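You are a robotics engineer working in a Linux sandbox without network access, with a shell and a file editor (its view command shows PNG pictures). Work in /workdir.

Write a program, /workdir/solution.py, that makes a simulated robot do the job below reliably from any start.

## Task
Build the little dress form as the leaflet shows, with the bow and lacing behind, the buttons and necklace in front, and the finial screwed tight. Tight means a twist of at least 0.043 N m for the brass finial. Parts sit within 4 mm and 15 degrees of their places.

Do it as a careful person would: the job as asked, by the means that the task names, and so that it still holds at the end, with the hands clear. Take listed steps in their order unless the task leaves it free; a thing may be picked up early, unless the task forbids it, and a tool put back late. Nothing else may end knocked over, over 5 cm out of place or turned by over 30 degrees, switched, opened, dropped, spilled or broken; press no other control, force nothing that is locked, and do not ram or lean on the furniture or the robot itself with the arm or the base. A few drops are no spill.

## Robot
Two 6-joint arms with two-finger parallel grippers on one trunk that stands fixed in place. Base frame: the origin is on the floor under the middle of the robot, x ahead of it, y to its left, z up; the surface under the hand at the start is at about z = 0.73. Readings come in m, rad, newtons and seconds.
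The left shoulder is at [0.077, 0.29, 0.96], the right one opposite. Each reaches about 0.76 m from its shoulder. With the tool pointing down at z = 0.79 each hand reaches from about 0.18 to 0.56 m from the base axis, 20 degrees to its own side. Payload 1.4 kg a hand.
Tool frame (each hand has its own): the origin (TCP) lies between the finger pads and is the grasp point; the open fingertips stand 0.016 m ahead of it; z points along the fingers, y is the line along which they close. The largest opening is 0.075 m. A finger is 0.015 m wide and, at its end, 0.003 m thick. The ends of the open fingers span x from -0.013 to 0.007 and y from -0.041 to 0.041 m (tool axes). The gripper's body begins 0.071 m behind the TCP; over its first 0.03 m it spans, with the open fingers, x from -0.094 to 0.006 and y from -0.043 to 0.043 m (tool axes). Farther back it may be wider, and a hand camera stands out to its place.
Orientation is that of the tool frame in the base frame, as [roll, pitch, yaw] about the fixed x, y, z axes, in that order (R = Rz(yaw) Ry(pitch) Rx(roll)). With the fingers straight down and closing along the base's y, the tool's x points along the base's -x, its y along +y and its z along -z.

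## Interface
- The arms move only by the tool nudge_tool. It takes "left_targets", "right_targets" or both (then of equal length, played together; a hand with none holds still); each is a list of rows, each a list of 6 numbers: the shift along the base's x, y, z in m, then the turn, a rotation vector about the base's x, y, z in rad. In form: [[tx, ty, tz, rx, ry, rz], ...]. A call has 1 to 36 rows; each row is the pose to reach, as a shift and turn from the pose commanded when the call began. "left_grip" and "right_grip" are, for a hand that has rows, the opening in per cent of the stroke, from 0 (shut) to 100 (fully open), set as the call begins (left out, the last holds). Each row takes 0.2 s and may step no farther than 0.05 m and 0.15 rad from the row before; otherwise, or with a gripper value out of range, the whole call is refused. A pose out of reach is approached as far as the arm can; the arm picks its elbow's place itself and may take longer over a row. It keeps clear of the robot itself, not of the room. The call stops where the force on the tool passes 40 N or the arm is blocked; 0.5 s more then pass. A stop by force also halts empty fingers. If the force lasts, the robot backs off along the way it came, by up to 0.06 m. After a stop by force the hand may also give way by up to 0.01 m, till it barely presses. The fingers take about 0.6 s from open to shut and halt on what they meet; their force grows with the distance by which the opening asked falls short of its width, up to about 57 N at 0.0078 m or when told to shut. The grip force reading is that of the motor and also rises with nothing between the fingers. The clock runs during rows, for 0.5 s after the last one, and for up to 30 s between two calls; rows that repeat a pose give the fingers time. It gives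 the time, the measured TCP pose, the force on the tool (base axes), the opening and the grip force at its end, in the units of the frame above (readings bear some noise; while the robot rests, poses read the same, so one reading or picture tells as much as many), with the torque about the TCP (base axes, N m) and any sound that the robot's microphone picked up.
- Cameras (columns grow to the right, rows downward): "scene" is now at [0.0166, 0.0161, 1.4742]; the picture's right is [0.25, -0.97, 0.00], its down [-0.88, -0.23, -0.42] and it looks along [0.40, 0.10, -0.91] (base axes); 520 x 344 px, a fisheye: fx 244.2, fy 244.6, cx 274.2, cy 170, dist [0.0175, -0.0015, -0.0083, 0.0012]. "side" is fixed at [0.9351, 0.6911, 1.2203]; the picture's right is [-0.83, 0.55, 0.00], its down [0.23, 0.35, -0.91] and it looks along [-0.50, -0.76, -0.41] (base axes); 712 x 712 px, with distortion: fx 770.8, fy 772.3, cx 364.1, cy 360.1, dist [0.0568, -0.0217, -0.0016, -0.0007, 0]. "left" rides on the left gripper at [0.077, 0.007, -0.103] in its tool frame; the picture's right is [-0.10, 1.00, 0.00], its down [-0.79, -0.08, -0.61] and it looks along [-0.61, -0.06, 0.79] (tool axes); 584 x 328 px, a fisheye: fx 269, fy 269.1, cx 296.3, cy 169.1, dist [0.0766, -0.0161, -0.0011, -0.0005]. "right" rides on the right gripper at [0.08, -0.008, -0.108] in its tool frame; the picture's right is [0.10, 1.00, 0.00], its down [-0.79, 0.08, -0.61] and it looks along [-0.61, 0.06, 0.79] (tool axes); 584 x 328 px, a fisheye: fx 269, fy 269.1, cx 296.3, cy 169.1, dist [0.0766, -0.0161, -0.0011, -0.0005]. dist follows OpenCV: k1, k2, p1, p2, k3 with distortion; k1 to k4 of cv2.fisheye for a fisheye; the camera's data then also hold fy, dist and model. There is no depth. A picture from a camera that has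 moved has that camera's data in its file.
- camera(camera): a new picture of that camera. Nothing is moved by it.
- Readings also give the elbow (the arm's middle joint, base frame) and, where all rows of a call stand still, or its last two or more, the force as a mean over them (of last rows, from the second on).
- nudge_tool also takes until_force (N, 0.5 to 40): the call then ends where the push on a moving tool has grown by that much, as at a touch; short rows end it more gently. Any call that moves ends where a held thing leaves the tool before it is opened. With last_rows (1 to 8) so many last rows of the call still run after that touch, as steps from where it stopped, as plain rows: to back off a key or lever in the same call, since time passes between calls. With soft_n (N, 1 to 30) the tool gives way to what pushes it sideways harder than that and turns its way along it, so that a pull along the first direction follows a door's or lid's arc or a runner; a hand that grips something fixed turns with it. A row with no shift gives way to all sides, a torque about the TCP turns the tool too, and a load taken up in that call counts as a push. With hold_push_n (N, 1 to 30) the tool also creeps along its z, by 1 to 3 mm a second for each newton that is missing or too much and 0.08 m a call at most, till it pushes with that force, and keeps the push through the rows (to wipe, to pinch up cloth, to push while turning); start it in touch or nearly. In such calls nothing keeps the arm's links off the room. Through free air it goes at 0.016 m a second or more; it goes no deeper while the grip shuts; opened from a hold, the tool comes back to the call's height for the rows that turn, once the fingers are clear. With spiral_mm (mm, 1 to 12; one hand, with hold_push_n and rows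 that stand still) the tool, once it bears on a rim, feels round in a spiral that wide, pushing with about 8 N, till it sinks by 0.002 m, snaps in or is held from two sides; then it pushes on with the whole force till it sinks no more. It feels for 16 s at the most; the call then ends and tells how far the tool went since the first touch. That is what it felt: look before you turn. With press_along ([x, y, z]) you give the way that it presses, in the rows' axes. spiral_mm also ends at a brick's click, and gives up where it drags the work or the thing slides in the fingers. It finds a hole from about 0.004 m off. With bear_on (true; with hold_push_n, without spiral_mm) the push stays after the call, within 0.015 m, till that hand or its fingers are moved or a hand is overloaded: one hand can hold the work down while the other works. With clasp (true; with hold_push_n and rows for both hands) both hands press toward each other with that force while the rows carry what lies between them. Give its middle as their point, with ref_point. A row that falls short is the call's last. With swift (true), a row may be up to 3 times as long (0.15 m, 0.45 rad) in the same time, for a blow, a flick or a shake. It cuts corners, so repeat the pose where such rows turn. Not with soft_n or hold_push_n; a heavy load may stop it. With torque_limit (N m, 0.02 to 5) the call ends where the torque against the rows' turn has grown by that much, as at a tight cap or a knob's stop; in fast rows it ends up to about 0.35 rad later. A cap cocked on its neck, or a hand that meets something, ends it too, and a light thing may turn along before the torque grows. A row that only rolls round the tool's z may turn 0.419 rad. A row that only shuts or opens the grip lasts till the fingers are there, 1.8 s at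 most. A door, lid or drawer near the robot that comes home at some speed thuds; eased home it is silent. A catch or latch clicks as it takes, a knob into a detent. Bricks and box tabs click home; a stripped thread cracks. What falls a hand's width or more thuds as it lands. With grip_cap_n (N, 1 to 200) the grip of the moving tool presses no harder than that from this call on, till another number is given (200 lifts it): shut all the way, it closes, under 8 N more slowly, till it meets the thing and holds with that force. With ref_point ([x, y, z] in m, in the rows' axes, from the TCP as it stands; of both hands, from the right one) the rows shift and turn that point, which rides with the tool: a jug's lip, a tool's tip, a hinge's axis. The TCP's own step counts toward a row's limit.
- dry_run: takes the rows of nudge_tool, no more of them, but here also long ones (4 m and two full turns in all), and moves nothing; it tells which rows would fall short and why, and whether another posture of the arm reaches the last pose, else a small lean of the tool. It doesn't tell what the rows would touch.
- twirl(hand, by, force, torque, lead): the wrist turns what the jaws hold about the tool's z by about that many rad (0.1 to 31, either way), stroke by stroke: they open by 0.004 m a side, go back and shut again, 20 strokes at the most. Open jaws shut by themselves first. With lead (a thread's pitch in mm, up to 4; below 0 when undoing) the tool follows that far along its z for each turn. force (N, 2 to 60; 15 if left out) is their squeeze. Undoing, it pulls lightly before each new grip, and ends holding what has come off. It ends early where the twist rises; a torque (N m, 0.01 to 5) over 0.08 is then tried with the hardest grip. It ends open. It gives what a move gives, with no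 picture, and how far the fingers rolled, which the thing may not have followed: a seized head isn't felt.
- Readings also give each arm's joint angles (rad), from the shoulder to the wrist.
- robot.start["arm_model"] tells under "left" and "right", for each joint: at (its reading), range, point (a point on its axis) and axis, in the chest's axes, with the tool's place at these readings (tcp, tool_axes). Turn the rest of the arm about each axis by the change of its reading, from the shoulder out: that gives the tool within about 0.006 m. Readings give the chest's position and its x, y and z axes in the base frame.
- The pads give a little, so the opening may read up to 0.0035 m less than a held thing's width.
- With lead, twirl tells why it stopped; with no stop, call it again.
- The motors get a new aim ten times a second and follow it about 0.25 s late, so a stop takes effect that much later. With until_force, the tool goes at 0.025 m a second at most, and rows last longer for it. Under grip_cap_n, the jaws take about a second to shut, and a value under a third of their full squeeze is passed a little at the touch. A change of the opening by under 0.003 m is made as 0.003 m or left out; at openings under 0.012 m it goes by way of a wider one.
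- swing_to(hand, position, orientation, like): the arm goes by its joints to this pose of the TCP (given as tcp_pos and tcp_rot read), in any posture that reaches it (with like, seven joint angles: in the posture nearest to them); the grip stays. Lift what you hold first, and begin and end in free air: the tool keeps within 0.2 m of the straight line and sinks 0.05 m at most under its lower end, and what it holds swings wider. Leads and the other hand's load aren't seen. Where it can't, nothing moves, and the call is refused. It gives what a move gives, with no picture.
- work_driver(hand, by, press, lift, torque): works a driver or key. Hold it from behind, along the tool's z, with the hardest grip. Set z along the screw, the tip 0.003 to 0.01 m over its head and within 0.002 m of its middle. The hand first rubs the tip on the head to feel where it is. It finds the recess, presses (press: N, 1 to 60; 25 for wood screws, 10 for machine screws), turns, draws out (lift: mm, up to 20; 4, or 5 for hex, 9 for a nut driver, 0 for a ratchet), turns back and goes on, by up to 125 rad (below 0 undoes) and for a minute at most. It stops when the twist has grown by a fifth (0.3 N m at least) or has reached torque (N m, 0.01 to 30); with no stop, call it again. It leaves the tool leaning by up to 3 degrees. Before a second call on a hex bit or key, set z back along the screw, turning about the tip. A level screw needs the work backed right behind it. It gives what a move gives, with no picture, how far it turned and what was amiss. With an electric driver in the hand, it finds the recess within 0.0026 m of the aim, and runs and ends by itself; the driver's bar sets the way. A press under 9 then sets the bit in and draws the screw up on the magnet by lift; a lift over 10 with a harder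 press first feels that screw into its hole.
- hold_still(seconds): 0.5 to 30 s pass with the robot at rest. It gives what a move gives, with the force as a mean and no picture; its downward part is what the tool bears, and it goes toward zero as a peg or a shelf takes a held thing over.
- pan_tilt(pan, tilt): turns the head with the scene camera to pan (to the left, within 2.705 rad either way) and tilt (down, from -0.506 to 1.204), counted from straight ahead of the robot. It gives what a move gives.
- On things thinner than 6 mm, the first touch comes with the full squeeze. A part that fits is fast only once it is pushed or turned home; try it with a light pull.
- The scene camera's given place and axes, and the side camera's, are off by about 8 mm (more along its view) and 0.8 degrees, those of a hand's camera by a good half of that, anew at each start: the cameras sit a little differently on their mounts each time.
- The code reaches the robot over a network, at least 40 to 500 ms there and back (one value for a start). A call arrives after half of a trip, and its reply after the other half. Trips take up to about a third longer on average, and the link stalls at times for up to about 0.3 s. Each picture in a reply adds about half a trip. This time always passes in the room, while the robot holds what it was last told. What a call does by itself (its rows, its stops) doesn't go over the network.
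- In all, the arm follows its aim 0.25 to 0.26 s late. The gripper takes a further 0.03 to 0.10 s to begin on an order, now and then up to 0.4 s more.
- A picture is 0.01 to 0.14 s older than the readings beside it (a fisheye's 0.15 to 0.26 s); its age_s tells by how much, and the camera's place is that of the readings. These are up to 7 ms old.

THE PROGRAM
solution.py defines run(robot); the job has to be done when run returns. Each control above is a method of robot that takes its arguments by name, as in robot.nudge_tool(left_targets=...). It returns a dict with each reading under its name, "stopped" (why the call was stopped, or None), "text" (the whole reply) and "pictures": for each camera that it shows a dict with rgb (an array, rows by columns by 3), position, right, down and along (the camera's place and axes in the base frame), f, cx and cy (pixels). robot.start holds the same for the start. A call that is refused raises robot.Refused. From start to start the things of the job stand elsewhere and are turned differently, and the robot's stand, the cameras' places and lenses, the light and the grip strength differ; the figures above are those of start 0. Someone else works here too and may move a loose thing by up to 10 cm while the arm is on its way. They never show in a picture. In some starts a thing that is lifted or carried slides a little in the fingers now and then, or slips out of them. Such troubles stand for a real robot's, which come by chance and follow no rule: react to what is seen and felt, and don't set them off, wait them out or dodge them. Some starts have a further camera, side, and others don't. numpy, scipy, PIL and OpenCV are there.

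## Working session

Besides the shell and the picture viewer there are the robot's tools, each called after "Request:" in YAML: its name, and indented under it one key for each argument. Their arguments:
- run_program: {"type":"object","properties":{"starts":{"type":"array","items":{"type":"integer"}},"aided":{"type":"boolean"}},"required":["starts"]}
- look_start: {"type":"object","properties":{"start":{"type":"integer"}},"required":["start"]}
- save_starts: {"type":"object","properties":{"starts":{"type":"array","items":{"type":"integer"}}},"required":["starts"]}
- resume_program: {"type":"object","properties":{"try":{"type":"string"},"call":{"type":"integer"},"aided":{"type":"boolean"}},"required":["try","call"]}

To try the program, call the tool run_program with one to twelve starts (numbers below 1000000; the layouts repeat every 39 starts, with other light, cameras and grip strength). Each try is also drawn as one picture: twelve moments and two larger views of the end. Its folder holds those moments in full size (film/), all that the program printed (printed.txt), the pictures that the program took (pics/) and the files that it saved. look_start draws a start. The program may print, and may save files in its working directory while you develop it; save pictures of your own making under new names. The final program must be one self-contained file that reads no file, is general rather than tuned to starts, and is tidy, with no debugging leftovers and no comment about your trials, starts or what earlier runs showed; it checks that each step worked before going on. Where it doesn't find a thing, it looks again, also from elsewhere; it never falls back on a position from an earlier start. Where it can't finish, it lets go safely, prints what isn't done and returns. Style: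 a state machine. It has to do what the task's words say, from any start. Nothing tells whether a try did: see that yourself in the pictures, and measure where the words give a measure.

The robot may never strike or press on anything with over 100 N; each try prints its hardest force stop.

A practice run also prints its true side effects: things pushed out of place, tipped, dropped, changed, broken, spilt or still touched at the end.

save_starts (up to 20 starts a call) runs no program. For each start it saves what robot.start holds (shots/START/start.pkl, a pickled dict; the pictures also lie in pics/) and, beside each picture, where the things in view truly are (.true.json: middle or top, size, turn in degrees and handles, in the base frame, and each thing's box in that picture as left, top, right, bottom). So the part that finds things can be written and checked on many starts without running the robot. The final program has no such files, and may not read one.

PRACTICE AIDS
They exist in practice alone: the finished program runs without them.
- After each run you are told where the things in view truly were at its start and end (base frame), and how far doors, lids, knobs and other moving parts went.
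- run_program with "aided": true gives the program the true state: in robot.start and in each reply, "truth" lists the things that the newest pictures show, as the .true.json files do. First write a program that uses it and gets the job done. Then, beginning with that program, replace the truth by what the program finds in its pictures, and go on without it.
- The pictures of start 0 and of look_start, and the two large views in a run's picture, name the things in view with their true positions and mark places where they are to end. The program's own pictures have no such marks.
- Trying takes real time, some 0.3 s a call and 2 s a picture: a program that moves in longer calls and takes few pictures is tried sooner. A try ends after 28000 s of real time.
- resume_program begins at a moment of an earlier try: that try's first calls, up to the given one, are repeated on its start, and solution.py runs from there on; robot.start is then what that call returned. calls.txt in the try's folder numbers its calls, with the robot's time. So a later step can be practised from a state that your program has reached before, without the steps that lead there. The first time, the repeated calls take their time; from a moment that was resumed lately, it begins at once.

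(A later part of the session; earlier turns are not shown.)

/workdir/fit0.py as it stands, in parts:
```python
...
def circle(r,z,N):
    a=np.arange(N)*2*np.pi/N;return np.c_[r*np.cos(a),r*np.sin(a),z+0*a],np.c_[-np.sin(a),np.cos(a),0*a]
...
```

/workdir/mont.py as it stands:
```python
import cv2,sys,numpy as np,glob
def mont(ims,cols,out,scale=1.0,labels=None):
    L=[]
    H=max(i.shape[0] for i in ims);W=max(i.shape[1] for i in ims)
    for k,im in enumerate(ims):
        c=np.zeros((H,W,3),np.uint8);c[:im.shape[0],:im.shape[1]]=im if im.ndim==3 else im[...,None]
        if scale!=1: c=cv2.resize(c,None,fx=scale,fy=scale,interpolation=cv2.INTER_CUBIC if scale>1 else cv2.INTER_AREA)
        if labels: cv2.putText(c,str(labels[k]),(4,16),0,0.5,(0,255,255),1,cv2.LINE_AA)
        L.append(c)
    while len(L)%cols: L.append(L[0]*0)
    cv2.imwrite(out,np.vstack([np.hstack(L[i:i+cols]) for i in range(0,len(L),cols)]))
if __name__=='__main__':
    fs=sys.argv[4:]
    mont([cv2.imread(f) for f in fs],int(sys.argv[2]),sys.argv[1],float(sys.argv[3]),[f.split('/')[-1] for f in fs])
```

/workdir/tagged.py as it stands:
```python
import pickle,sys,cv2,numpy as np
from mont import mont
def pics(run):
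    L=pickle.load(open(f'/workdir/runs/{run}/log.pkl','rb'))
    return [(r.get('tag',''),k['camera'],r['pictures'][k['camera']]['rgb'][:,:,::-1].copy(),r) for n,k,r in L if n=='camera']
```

View /workdir/pics/a.png

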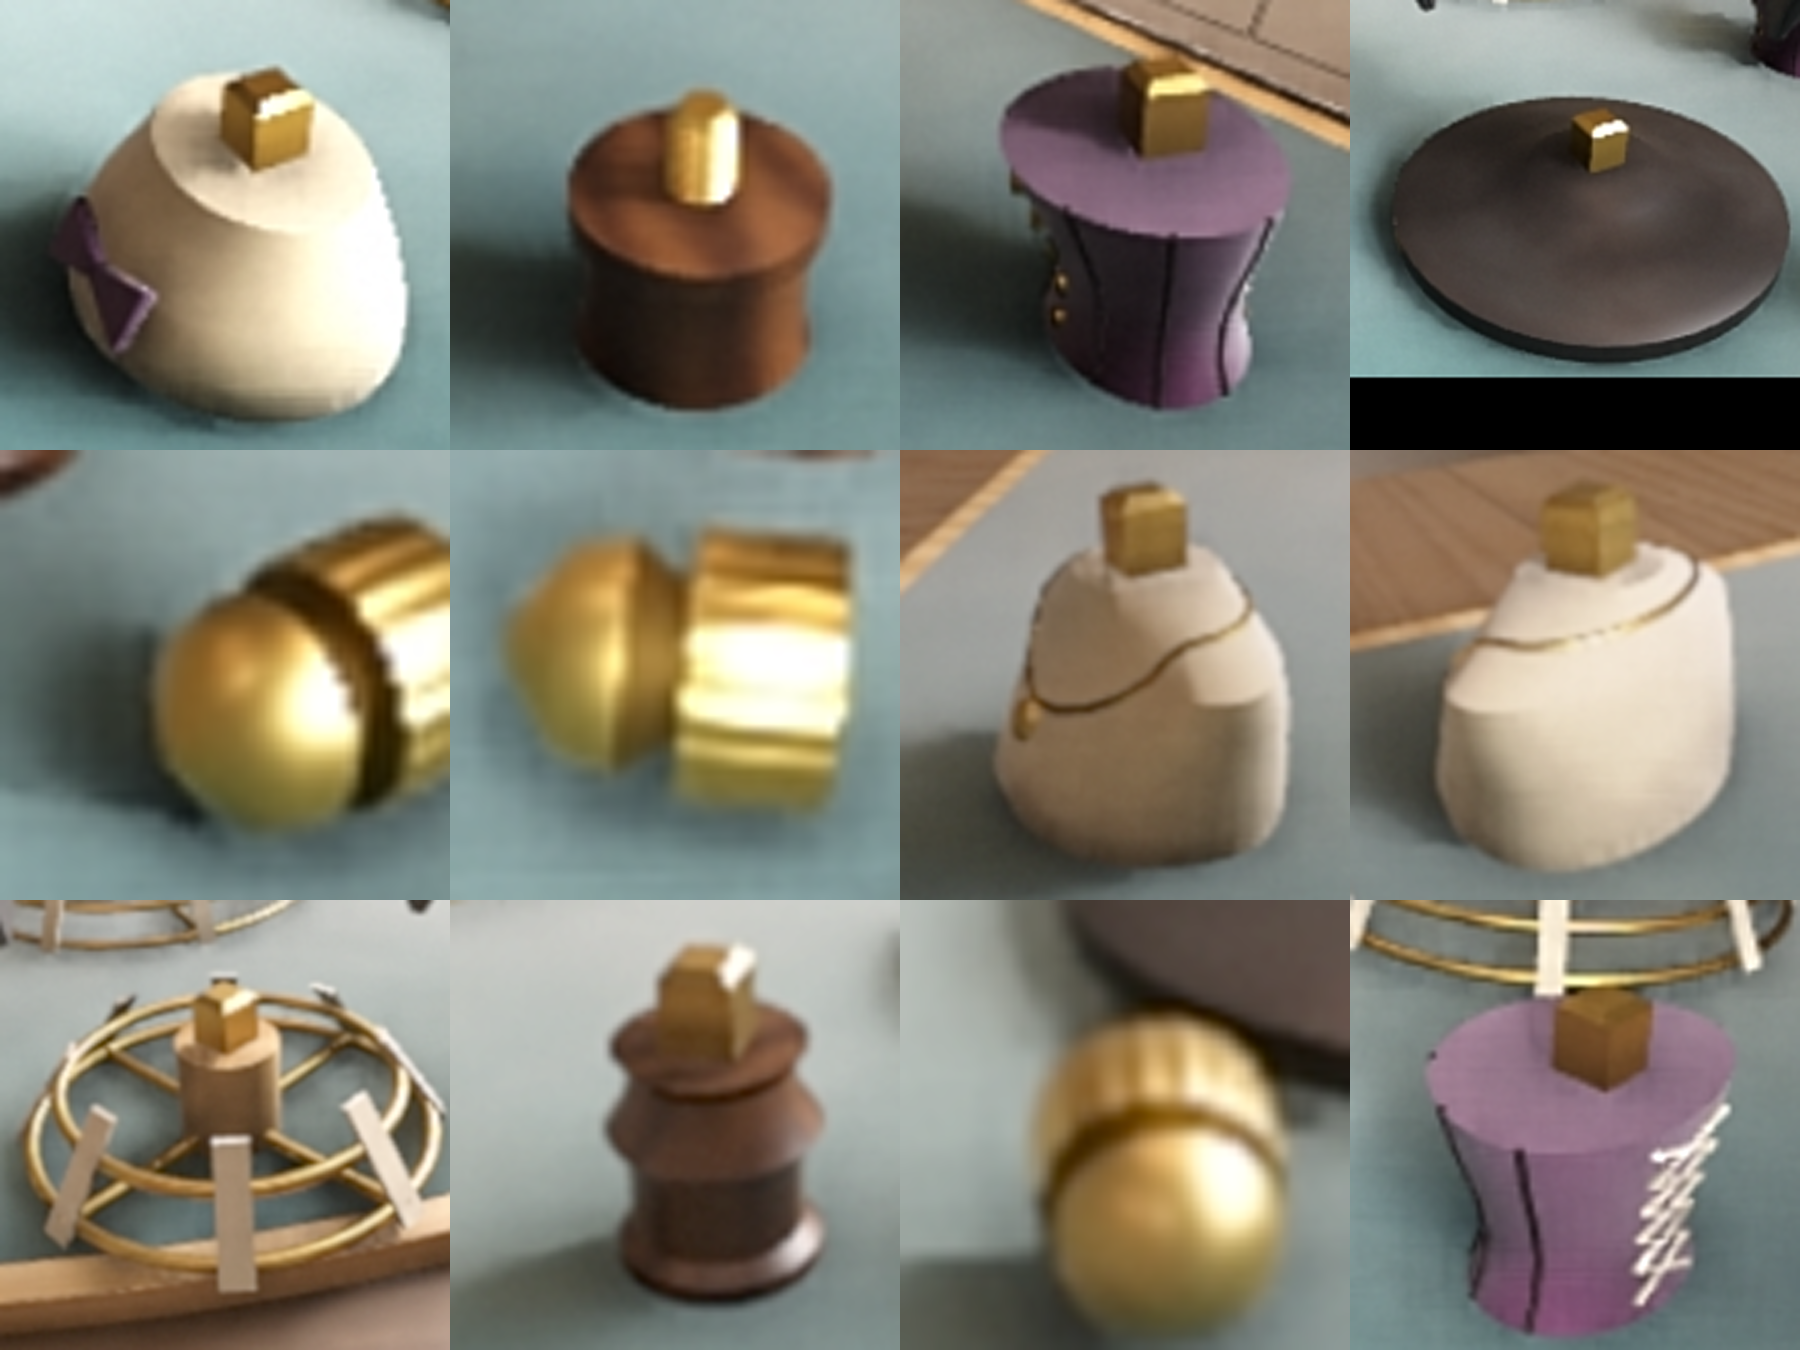

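```bash
cd /workdir; python3 -c "
from tagged import *
P=pics('006_start2')
def crop(i,x0,x1,y0,y1,g=.6,s=4):
    im=(255*(P[i][2]/255.)**g).astype(np.uint8)
    im=cv2.resize(im[y0:y1,x0:x1],None,fx=s,fy=s,interpolation=cv2.INTER_CUBIC)
    for x in range(x0,x1,20):
        for y in range(y0,y1,20):
            cv2.circle(im,((x-x0)*s+s//2,(y-y0)*s+s//2),1,(0,0,255),-1)
        cv2.putText(im,str(x),((x-x0)*s,12),0,.45,(0,0,255))
    for y in range(y0,y1,20): cv2.putText(im,str(y),(0,(y-y0)*s+4),0,.45,(0,0,255))
    return im
cv2.imwrite('pics/a.png',np.vstack([crop(7,80,480,120,328,1),crop(33,80,480,120,328,1)]))
print(P[7][3].keys())
"
```

```text
dict_keys(['stopped', 'text', 'taken', 'truth', 'pictures', 'tag'])
```

View /workdir/pics/a.png

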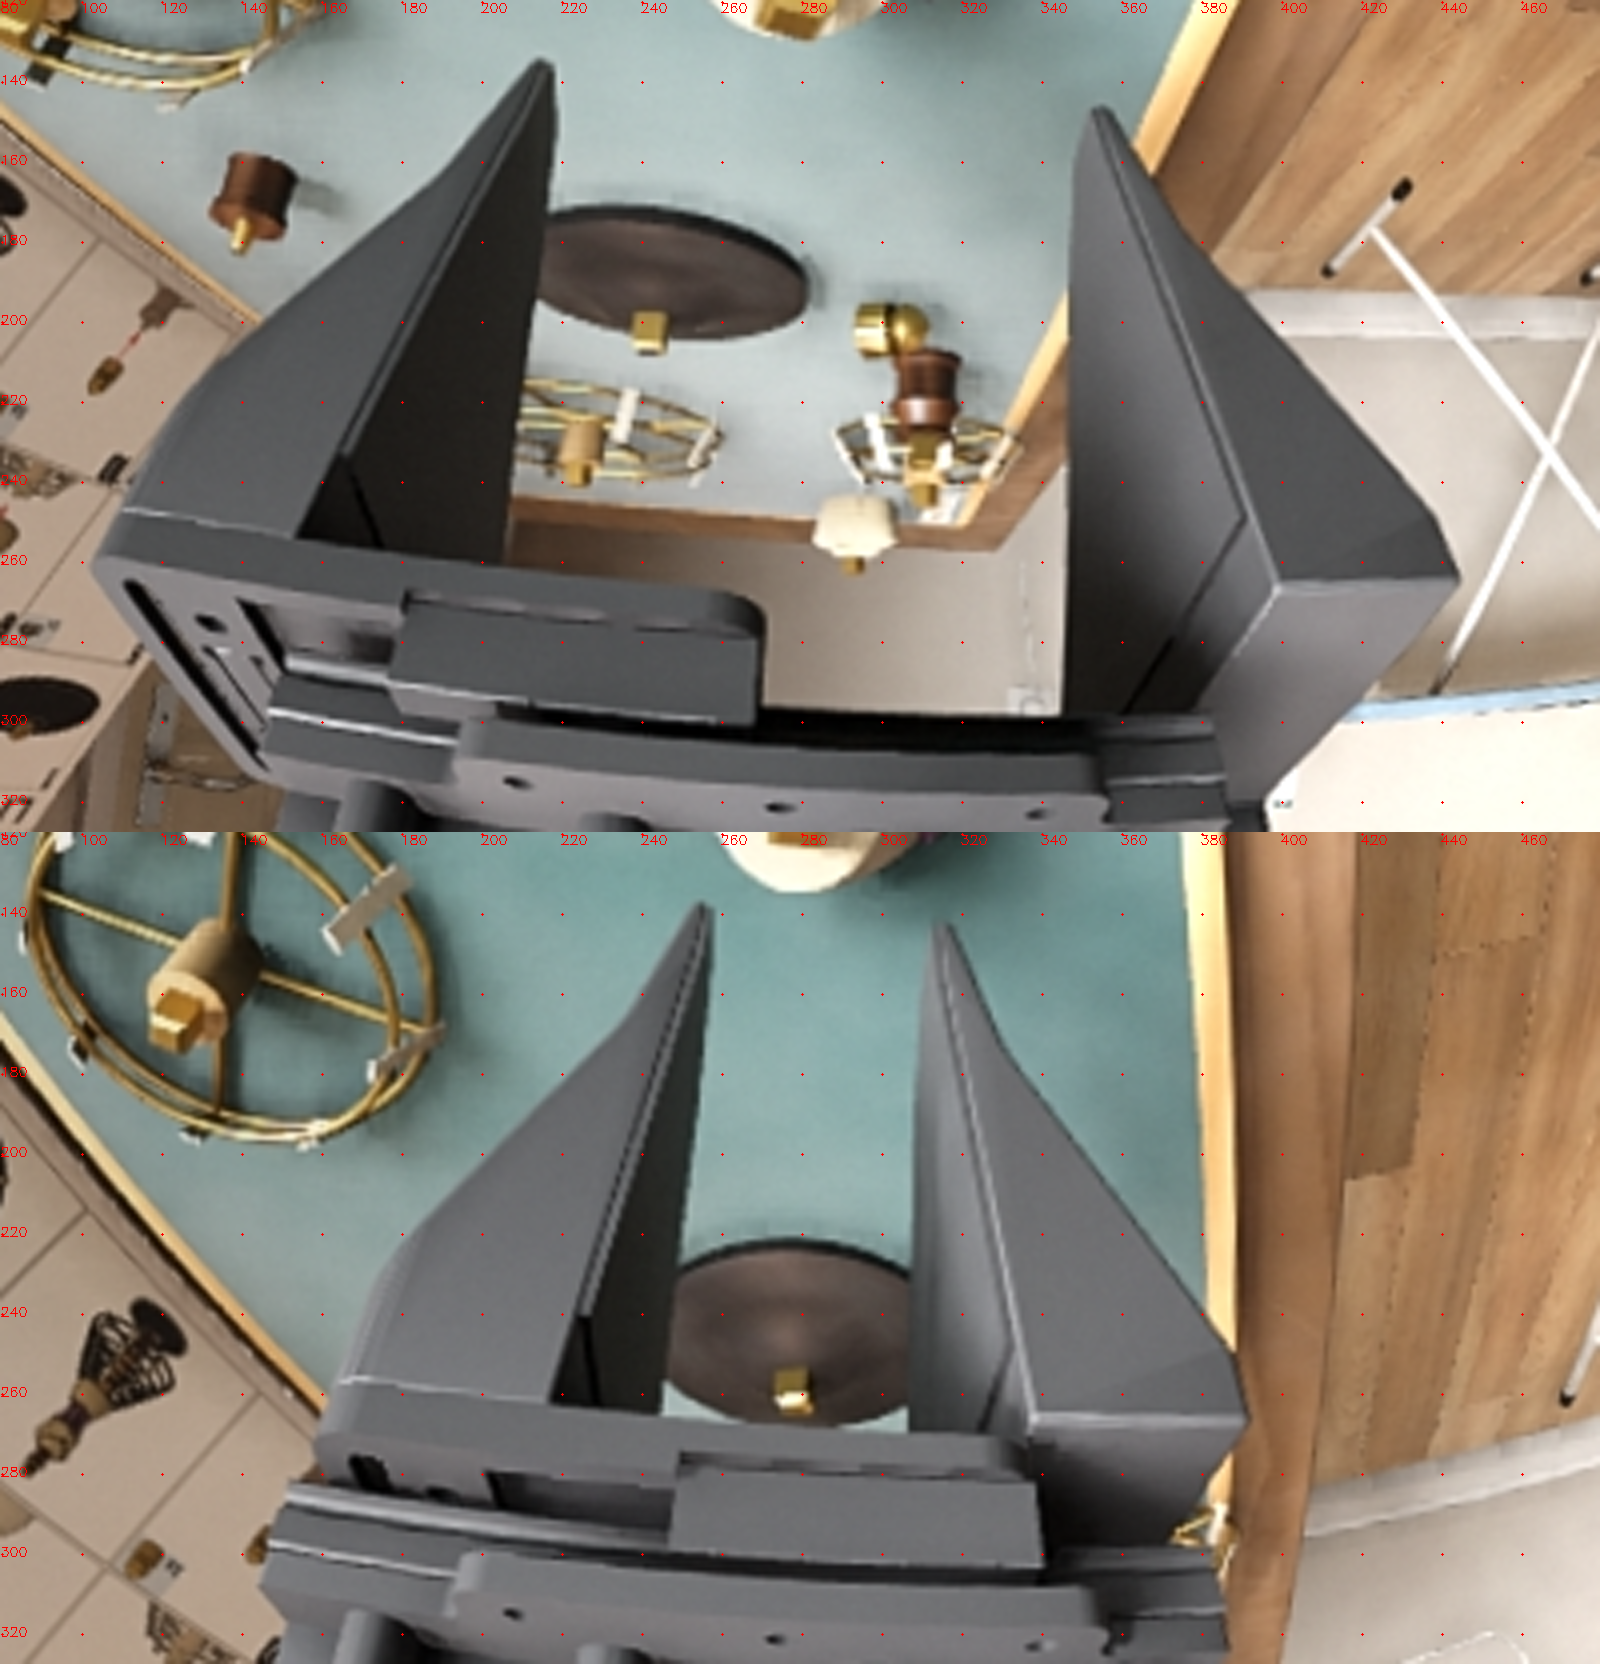

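```bash
cd /workdir; ls; cat exp/common.py; cat solution.py
```

```text
__pycache__
ba0.py
ba1.py
exp
fit0.py
kin0.py
kin1.py
mont.py
pics
runs
shots
solution.py
start0
tagged.py
tools_truth.py
vis0.py
import numpy as np, pickle, time, sys
sys.path.insert(0,'/workdir')
from scipy.spatial.transform import Rotation as Rot
from kin1 import ik, ok, toolR
class X:
    def __init__(s,robot):
        s.robot=robot; s.LOG=[('start',{},robot.start)]; s.last=robot.start
        s.T={t['name']:t for t in robot.start.get('truth',[])}
    def call(s,name,quiet=True,**k):
        try: r=getattr(s.robot,name)(**k)
        except s.robot.Refused as e:
            print('refused',name,e); return None
        if r.get('stopped') or not quiet: print(name,r.get('t'),r.get('stopped'))
        s.LOG.append((name,k,r))
        if 't' in r: s.last=r
        return r
    def swing(s,h,p,R):
        return s.call('swing_to',hand=h,position=list(map(float,p)),orientation=Rot.from_matrix(R).as_euler('xyz').tolist())
    def save(s): pickle.dump(s.LOG,open('log.pkl','wb'))
from ba0 import fk, mount
from vis0 import pose, inv, rot, rz, app, tpose, diff
SD={'left':1,'right':-1}
class Y(X):
    def __init__(s,robot,run):
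        X.__init__(s,robot); s.cal={h:pickle.load(open(f'/tmp/cal_{run}_{h}.pkl','rb')) for h in SD}; s.cmd={h:s.read(h) for h in SD}
    def read(s,h): return pose(Rot.from_euler('xyz',s.last[h+'_tcp_rot']).as_matrix(),s.last[h+'_tcp_pos'])
    def nominal(s,h,T):
        o=s.cal[h];q=ik(SD[h],T[:3,3]-o['bt'],T[:3,:3])
        if q is None: return None
        tau=fk(SD[h],q)[3];q=q-o['off']-o['comp']*tau-o['gs']*np.tanh(tau/.05)
        return fk(SD[h],q)[0] if ok(q,0.02) else None
    def true(s,h):
        T=s.read(h);o=s.cal[h];q=ik(SD[h],T[:3,3],T[:3,:3]);tau=fk(SD[h],q)[3]
        return pose(p=o['bt'])@fk(SD[h],q+o['off']+o['comp']*tau+o['gs']*np.tanh(tau/.05))[0]
    def go(s,h,T):
        N=s.nominal(h,T)
        if N is None: print('unreachable',h,T[:3,3]); return None
        r=s.swing(h,N[:3,3],N[:3,:3])
        if r: s.cmd[h]=N
        return r
    def rows(s,h,Ns,**k):
        C=s.cmd[h];rows=[np.r_[N[:3,3]-C[:3,3],Rot.from_matrix(N[:3,:3]@C[:3,:3].T).as_rotvec()].tolist() for N in Ns]
        if 'grip' in k: k[h+'_grip']=k.pop('grip')
        r=s.call('nudge_tool',**{h+'_targets':rows},**k)
        if r: s.cmd[h]=Ns[-1] if not r['stopped'] else s.read(h)
        return r
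    def line(s,h,T,ds=.02,da=.1,**k):
        N=s.nominal(h,T)
        if N is None: print('unreachable',h,T[:3,3]); return None
        C=s.cmd[h];d=N[:3,3]-C[:3,3];w=Rot.from_matrix(N[:3,:3]@C[:3,:3].T).as_rotvec()
        n=min(36,int(max(np.linalg.norm(d)/ds,np.linalg.norm(w)/da))+1)
        return s.rows(h,[pose(rot(w*t)@C[:3,:3],C[:3,3]+d*t) for t in np.arange(1,n+1)/n],**k)
    def grip(s,h,g,**k): return s.rows(h,[s.cmd[h]],grip=g,**k)
    def err(s,h,T):
        A=s.true(h);return np.r_[(A[:3,3]-T[:3,3])*1000,np.degrees(Rot.from_matrix(A[:3,:3]@T[:3,:3].T).as_rotvec())].round(2)
    def pic(s,h,tag=''):
        r=s.call('camera',camera=h);r['tag']=tag;return r
def TP(p,az,tilt): return pose(toolR(np.radians(az),np.radians(tilt)),p)
np.set_printoptions(precision=4,suppress=True,linewidth=170)
import sys; sys.path.insert(0,'/workdir/exp')
from common import *
def run(robot):
    x=Y(robot,'005_start2')
    try: body(x)
    finally: x.save()
def body(x):
    h='right'
    x.go(h,TP([.30,-.28,.86],-20,0))
    for g in (100,70,40,20,10,0):
        r=x.grip(h,g);print(g,r['right_width'],r['right_finger_force']);x.pic(h,f'open{g}')
    x.grip(h,50)
    for T in (TP([.40,-.1,.86],20,0),TP([.47,-.05,.95],30,30)):
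        x.go(h,T);print('arrive',x.err(h,T))
        for ax in range(3):
            for sgn in (1,1,1,1,-1,-1,-1,-1,-1,-1,1,1):
                T=T.copy();T[ax,3]+=sgn*.0007;r=x.line(h,T);print(ax,sgn,x.err(h,T),r['right_ft_force'],r['right_wrist_torque'])
    x.grip(h,100)
    # low views of parts
    def low(h,n,az,tilt,d=0.0):
        c=np.array(x.T[n]['centre']);c[2]=.80
        T=TP(c-d*np.array([np.cos(np.radians(az)),np.sin(np.radians(az)),0]),az,tilt)
        if x.nominal(h,T) is None: print('skip',n,az);return
        U=T.copy();U[2,3]+=.07
        if x.go(h,U) and x.line(h,T): x.pic(h,n); x.line(h,U)
    for n,azs in (('hip block',(-10,40,85)),('neck piece',(-20,20,60)),('corset block',(-5,25,55)),('cast foot',(10,60)),('brass finial',(20,66)),('turned column',(30,70)),('middle skirt hoop',(-20,30))):
        for az in azs: low(h,n,az,25 if n in('hip block','middle skirt hoop') else 35)
    x.go(h,TP([.30,-.28,.90],0,0))
    h='left'
    x.go(h,TP([.40,.2,.92],0,20))
    for n,azs in (('bust block',(-30,0,25)),('small skirt hoop',(-50,0)),('turned column',(-70,-30)),('brass finial',(-80,-24,-5))):
        for az in azs: low(h,n,az,45 if n=='bust block' else 35,.01)
    x.go(h,TP([.35,.2,.92],-30,20))
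    # pick the hip by its peg
    h='right';c=np.array(x.T['hip block']['centre']);c[2]=.739+.030+.0015+.016
    T=TP(c,25,0);U=T.copy();U[2,3]+=.04
    x.grip(h,40);x.go(h,U);x.pic(h,'above hip');x.line(h,T,ds=.01);print(x.err(h,T));x.pic(h,'at hip');x.pic('side')
    r=x.grip(h,0);print(r['right_width'],r['right_finger_force']);x.pic(h,'hip held')
    x.line(h,U);x.pic(h,'hip lifted')
    x.line(h,TP([.36,-.08,.93],25,0))
    x.line(h,TP([.40,-.02,.95],60,85));x.pic(h,'hip tilted')
    L=TP([.43,.03,.905],-100,35)
    x.go('left',TP([.42,.12,.93],-90,35));x.pic('left','hip under');x.pic('side')
    x.line('left',TP([.43,.07,.93],-100,40));x.pic('left','hip under')
    r=x.call('hold_still',seconds=1);print(r['text'])
```

```bash
cd /workdir; cat kin1.py; cat ba0.py; cat vis0.py
```

```text
import numpy as np
from scipy.spatial.transform import Rotation as Rot
LO=np.array([-2.583,-1.536,0.035,-1.536,0.035,-2.059]);HI=np.array([3.019,2.059,3.054,1.536,3.107,2.059])
L1=0.264;L2=np.hypot(0.245,0.06);A2=np.arctan2(0.06,0.245)
def ik(side,p,R):
    # side=+1 left, -1 right
    x,y,z=R.T
    W=p-0.1663*z-0.044*x
    dx,dy=W[0]-0.06,W[1]-0.3*side
    az=np.arctan2(dy,dx);er=np.array([np.cos(az),np.sin(az),0]);et=np.array([-np.sin(az),np.cos(az),0])
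    u=z-(z@et)*et;u/=np.linalg.norm(u)     # link direction in plane
    P=W-0.074*u
    r=(P[:2]-[0.06,0.3*side])@er[:2]-0.02;h=P[2]-0.96
    D=np.hypot(r,h);c=(D*D-L1*L1-L2*L2)/(2*L1*L2)
    if abs(c)>1: return None
    e=np.arccos(c)
    a1=np.arctan2(r,h)-np.arctan2(L2*np.sin(e),L1+L2*np.cos(e))
    q2=a1;q3=e+A2
    pitch=np.arctan2(u@er,u[2])%(2*np.pi)  # from up
    q4=pitch-q2-q3
    a6=np.cross(et,-u)*1.0
    # joint5 axis = et x (-u) -> +x when u down
    s=np.arcsin(z@et)
    q5=np.pi/2+s*side
    x0=-a6;y0=np.cross(z,x0)
    roll=np.arctan2(x@y0,x@x0)
    return np.array([-az*side,q2,q3,q4,q5,-roll*side])
def ok(q,m=0.05): return q is not None and (q>LO+m).all() and (q<HI-m).all()
def toolR(az,tilt):
    return (Rot.from_euler('z',az)*Rot.from_euler('y',-tilt)).as_matrix()@np.diag([-1.,1,-1])
if __name__=='__main__':
    from kin0 import *
    d=start(0)
    for h,sd in (('left',1),('right',-1)):
        k=Kin(d['arm_model'][h])
        for i in range(3):
            q=np.array([0.3,0.3,1.4,0.9,1.3,0.5])+np.random.randn(6)*.2
            p,R=k.fk(q);print((ik(sd,p,R)-q).round(3))
    print('radial reach of TCP from the arm base axis, by z and tilt (az radial, and az +-90 for vertical)')
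    for z in (0.75,0.77,0.8,0.85,0.9,0.95,1.0,1.03,1.06):
        s=f'z={z:.2f} '
        for az,tilt in [(0,-30),(0,0),(90,0),(0,15),(0,30),(0,45),(0,60),(0,75),(0,90)]:
            rs=[r for r in np.arange(0.05,0.85,0.005) if ok(ik(1,np.array([0.06+r,0.3,z]),toolR(np.radians(az),np.radians(tilt))))]
            s+=f'|{az},{tilt}: '+(f'{min(rs):.2f}-{max(rs):.2f} ' if rs else ' --  ')
        print(s)
    for st in range(0,39,4):
        d=start(st); print([(c,p['f'],p['cx'],p['rgb'].shape[:2]) for c,p in d['pictures'].items()])
from fit0 import *
import sys
np.set_printoptions(precision=2,suppress=True,linewidth=170)
Q0=np.array([0,0,np.pi/2,np.pi/2,np.pi/2,0])
def geom(sd):
    ax=np.array([[0,0,-sd],[0,1,0],[0,1,0],[0,1,0],[sd,0,0],[0,0,sd]],float)
    pt=np.array([[.06,0,.92],[.08,0,.96],[.08,0,1.224],[.325,0,1.284],[.325,0,1.21],[.325,0,1.21]])+[0,.3*sd,0]
    return ax,pt,pose(np.diag([-1.,1,-1]),[.281,.3*sd,1.0437])
COM=np.array([[.07,0,.95],[.08,0,1.092],[.2,0,1.278],[.325,0,1.25],[.325,0,1.19],[.325,0,1.13]]);MASS=np.array([.1,1.47,.98,.47,.4,.7])
def fk(sd,q):
    ax,pt,T0=geom(sd);T=np.eye(4);A=[];P=[];C=[]
    for i in range(6):
        A.append(T[:3,:3]@ax[i]);P.append(app(T,pt[i]));R=rot(ax[i]*(q[i]-Q0[i]));T=T@pose(R,pt[i]-R@pt[i]);C.append(app(T,COM[i]+[0,.3*sd,0]))
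    A,P,C=map(np.array,(A,P,C))
    tau=np.array([A[i]@np.cross(C[i:]-P[i],MASS[i:,None]*[0,0,-9.81]).sum(0) for i in range(6)])
    return T@T0,A,P,tau
def mount(sd):
    al=np.array([-.6095,-.0595*sd,.7905]);ri=np.array([-.0975*sd,.9953,0]);R=Rot.from_matrix(np.array([ri,np.cross(al,ri),al]).T).as_matrix()
    return pose(R,[.0798,.0078*sd,-.108])
def ba(V,W,S,keys,iters,sig,intr=False):
    nv=len(V);names=[n for n in W if 'board' not in n];o1=6*nv;o2=o1+3*len(names);o3=o2+len(keys);N=o3+4
    for it in range(iters):
        H=np.zeros((N,N));b=np.zeros(N);tot=0;sq=0
        dS={}
        for n in W:
            P0=model(n,S)[0];dS[n]=np.stack([(model(n,{**S,k:S[k]+1e-4})[0]-P0)/1e-4 for k in keys],-1)
        for j,v in enumerate(V):
            s=slice(6*j,6*j+6);H0=np.diag([1/.006**2]*3+[1/.03**2]*3);H[s,s]+=H0;b[s]+=H0@diff(v['T'],v['prior'])
            for ob in v['obs']:
                n=ob['name'];r,w,Jv,Jp,go=resid(v,W[n],ob,S,sig);tot+=w.sum();sq+=(w*r*r).sum();w=w/.5**2
                uv=proj(v['c'],app(inv(v['T'])@W[n],model(n,S)[0][ob['i']]))-[v['c']['cx'],v['c']['cy']];rad=(uv*ob['n']).sum(1)
                J=np.c_[Jv,np.einsum('ni,nik->nk',go,dS[n][ob['i']]),rad,rad*(uv**2).sum(1)/269**2,ob['n']];ix=np.r_[6*j:6*j+6,o2:N]
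                if n in names: J=np.c_[J,Jp[:,[0,1,5]]];ix=np.r_[ix,o1+3*names.index(n)+np.arange(3)]
                H[np.ix_(ix,ix)]+=J.T@(J*w[:,None]);b[ix]+=J.T@(w*r)
        H[np.arange(o1,o3),np.arange(o1,o3)]+=1/.005**2
        for k,key in enumerate(keys):
            if key in('fr',): H[o2+k,o2+k]+=1/.0003**2;b[o2+k]+=(S0[key]-S[key])/.0003**2
        H[np.arange(o3,N),np.arange(o3,N)]+=1 if intr else 1e14
        d=np.linalg.solve(H,b)
        for j,v in enumerate(V):
            v['T']=v['T']@step(d[6*j:6*j+6]);v['H']=H[6*j:6*j+6,6*j:6*j+6]
        for k,n in enumerate(names): e=d[o1+3*k:o1+3*k+3];W[n]=W[n]@step([e[0],e[1],0,0,0,e[2]])
        for k,key in enumerate(keys): S[key]+=d[o2+k]
        if intr:
            for v in V:
                c=v['c'];c['f']*=1+d[o3];c['fy']*=1+d[o3];c['dist']=c['dist']+[d[o3+1],0,0,0];c['cx']+=d[o3+2];c['cy']+=d[o3+3]
    print('inl',int(tot),'rms',np.sqrt(sq/tot).round(3))
def kinfit(V,sd,use,quiet=False):
    sc=dict(off=.03,comp=.01,gs=.01,dirn=.01,mt=.005,mr=.02,bt=.003,br=.005,lt=.002,lr=.005)
    sizes=dict(off=6,comp=6,gs=6,dirn=6,mt=3,mr=3,bt=3,br=3,lt=18,lr=18)
    def unpack(x):
        o={};i=0
        for k in sizes:
            if k in use: o[k]=x[i:i+sizes[k]]*sc[k];i+=sizes[k]
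            else: o[k]=np.zeros(sizes[k])
        return o
    taus=[fk(sd,v['q'])[3] for v in V]
    def pred(o,v,tau):
        q=v['q']+o['off']+o['comp']*tau+o['gs']*np.tanh(tau/.05)+o['dirn']*np.tanh((v['q']-v['qp'])/.01)
        return step(np.r_[o['bt'],o['br']])@fk(sd,q)[0]@pose(p=o['mt'])@mount(sd)@pose(rot(o['mr']))
    Wt=[np.linalg.cholesky(np.linalg.inv(np.linalg.inv(v['H'])*9+np.diag([.0007**2]*3+[.003**2]*3))).T for v in V]
    def res(x):
        o=unpack(x);return np.r_[np.concatenate([w@diff(v['T'],pred(o,v,t)) for v,t,w in zip(V,taus,Wt)]),x]
    from scipy.optimize import least_squares
    r=least_squares(res,np.zeros(sum(sizes[k] for k in use)),loss='soft_l1',max_nfev=15);o=unpack(r.x)
    E=[]
    for v,t in zip(V,taus):
        v['prior']=pred(o,v,t);Tt=v['T']@inv(mount(sd));Tp=v['prior']@inv(mount(sd));E.append(np.r_[(Tt[:3,3]-Tp[:3,3])*1000,np.degrees(Rot.from_matrix(Tt[:3,:3]@Tp[:3,:3].T).as_rotvec())])
    E=np.array(E)
    if not quiet:
        print(sd,use,'cost',round(r.cost,1),'med abs',np.median(abs(E),0))
        for k in use: print('    ',k,o[k]*(1000 if k[-1]=='t' else 57.3))
    return E,o
if __name__=='__main__':
    V,T,L=load(sys.argv[1]);W={n:tpose(T[n]) for n in NAMES};S=dict(S0)
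    for v in V:
        prep(v);v['T']=campose(v['c']);T0=v['T'].copy();v['prior']=T0
        fitview(v,W,S,[(30,[12,12,8,8,5,5],NAMES[:1]),(15,[6,6,4,4,3],NAMES[:2]),(8,[3,3,2,2,1.5],NAMES[:2]),(4,[1.5,1,1],NAMES)],T0)
    for k in range(3):
        ba(V,W,S,list(S),4,1.2 if k==0 else .8,k==2)
        for h,sd in(('left',1),('right',-1)): kinfit([v for v in V if v['h']==h],sd,['off','comp','mt','mr'],True)
        for v in V:
            v['T']=v['prior'].copy();fitview(v,W,S,[(10,[4,4,3,2],NAMES),(4,[1.5,1,1],NAMES)],v['prior'])
    ba(V,W,S,list(S),6,.7,True)
    print({k:round(float(x)*1000,2) for k,x in S.items()});c=V[0]['c'];print(c['f'],c['cx'],c['cy'],c['dist']*100)
    for n in W: print(n,diff(tpose(T[n]),W[n])*1000)
    pickle.dump((V,W,S),open(f'/tmp/{sys.argv[1]}.pkl','wb'))
    for h,sd in(('left',1),('right',-1)):
        for use in (['off','mt','mr'],['off','comp','mt','mr'],['off','comp','gs','dirn','mt','mr','bt','br']): kinfit([v for v in V if v['h']==h],sd,use)
import numpy as np, cv2, pickle
from scipy.spatial.transform import Rotation as Rot
def rot(v): return cv2.Rodrigues(np.asarray(v,float))[0]
def rz(a): return rot([0,0,a])
def pose(R=np.eye(3),p=(0,0,0)):
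    T=np.eye(4);T[:3,:3]=R;T[:3,3]=p;return T
def inv(T): return pose(T[:3,:3].T,-T[:3,:3].T@T[:3,3])
def app(T,P): return P@T[:3,:3].T+T[:3,3]
def step(d): return pose(rot(d[3:]),d[:3])
def diff(A,B):
    D=inv(A)@B;return np.r_[D[:3,3],Rot.from_matrix(D[:3,:3]).as_rotvec()]
def campose(c):
    R=Rot.from_matrix(np.array([c['right'],c['down'],c['along']]).T).as_matrix();return pose(R,c['position'])
def proj(c,P,jac=False):
    x,y,z=P[...,0],P[...,1],P[...,2];r=np.hypot(x,y)+1e-9;th=np.arctan2(r,z);k=c['dist'];t2=th*th
    if c['model']!='fisheye':
        a=x/z;b=y/z;r2=a*a+b*b;s=1+k[0]*r2+k[1]*r2*r2
        return np.stack([c['f']*(a*s+2*k[2]*a*b+k[3]*(r2+2*a*a))+c['cx'],c['fy']*(b*s+k[2]*(r2+2*b*b)+2*k[3]*a*b)+c['cy']],-1)
    td=th*(1+t2*(k[0]+t2*(k[1]+t2*(k[2]+t2*k[3]))));s=td/r
    uv=np.stack([c['f']*s*x+c['cx'],c['fy']*s*y+c['cy']],-1)
    if not jac: return uv
    dd=1+t2*(3*k[0]+t2*(5*k[1]+t2*(7*k[2]+t2*9*k[3])));n2=r*r+z*z
    dsr=(dd*z/n2-s)/r;dsz=-dd/n2
    ds=np.stack([dsr*x/r,dsr*y/r,dsz],-1)
    J=np.stack([x[:,None]*ds,y[:,None]*ds],1);J[:,0,0]+=s;J[:,1,1]+=s
    J[:,0]*=c['f'];J[:,1]*=c['fy']
    return uv,J
def rays(c,uv):
    a=(uv[...,0]-c['cx'])/c['f'];b=(uv[...,1]-c['cy'])/c['fy'];td=np.hypot(a,b)+1e-12;th=td.copy();k=c['dist']
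    for _ in range(8):
        t2=th*th;th=td/(1+t2*(k[0]+t2*(k[1]+t2*(k[2]+t2*k[3]))))
    s=np.sin(th)/td;return np.stack([a*s,b*s,np.cos(th)],-1)
IDX=[0,1,3,4,5,6]
def load(run):
    L=pickle.load(open(f'/workdir/runs/{run}/log.pkl','rb'));V=[];last=L[0][2];prev={};hist={'left':[],'right':[]}
    for name,k,r in L:
        if 't' in r:
            last=r
            for h in hist: hist[h].append(np.array(r[h+'_joint angles'])[IDX])
        if name=='camera' and k['camera'] in hist:
            h=k['camera'];V.append(dict(h=h,c=r['pictures'][h],q=hist[h][-1],qp=hist[h][-2],w=last[h+'_width'],force=np.r_[last[h+'_ft_force'],last[h+'_wrist_torque']],tool=pose(Rot.from_euler('xyz',last[h+'_tcp_rot']).as_matrix(),last[h+'_tcp_pos'])))
    T={}
    for name,k,r in L:
        for t in r.get('truth',[]): T.setdefault(t['name'],t)
    return V,T,L
def tpose(t): return pose(rz(np.radians(t['yaw'])),[*t['centre'][:2],t['foot_top_z'][0]])
def draw(im,uv,col,s=1):
    for u in uv:
        if np.all(np.abs(u)<5000): cv2.circle(im,tuple(int(round(((a+.5)*s-.5)*8)) for a in u),6,col,-1,cv2.LINE_AA,3)
```

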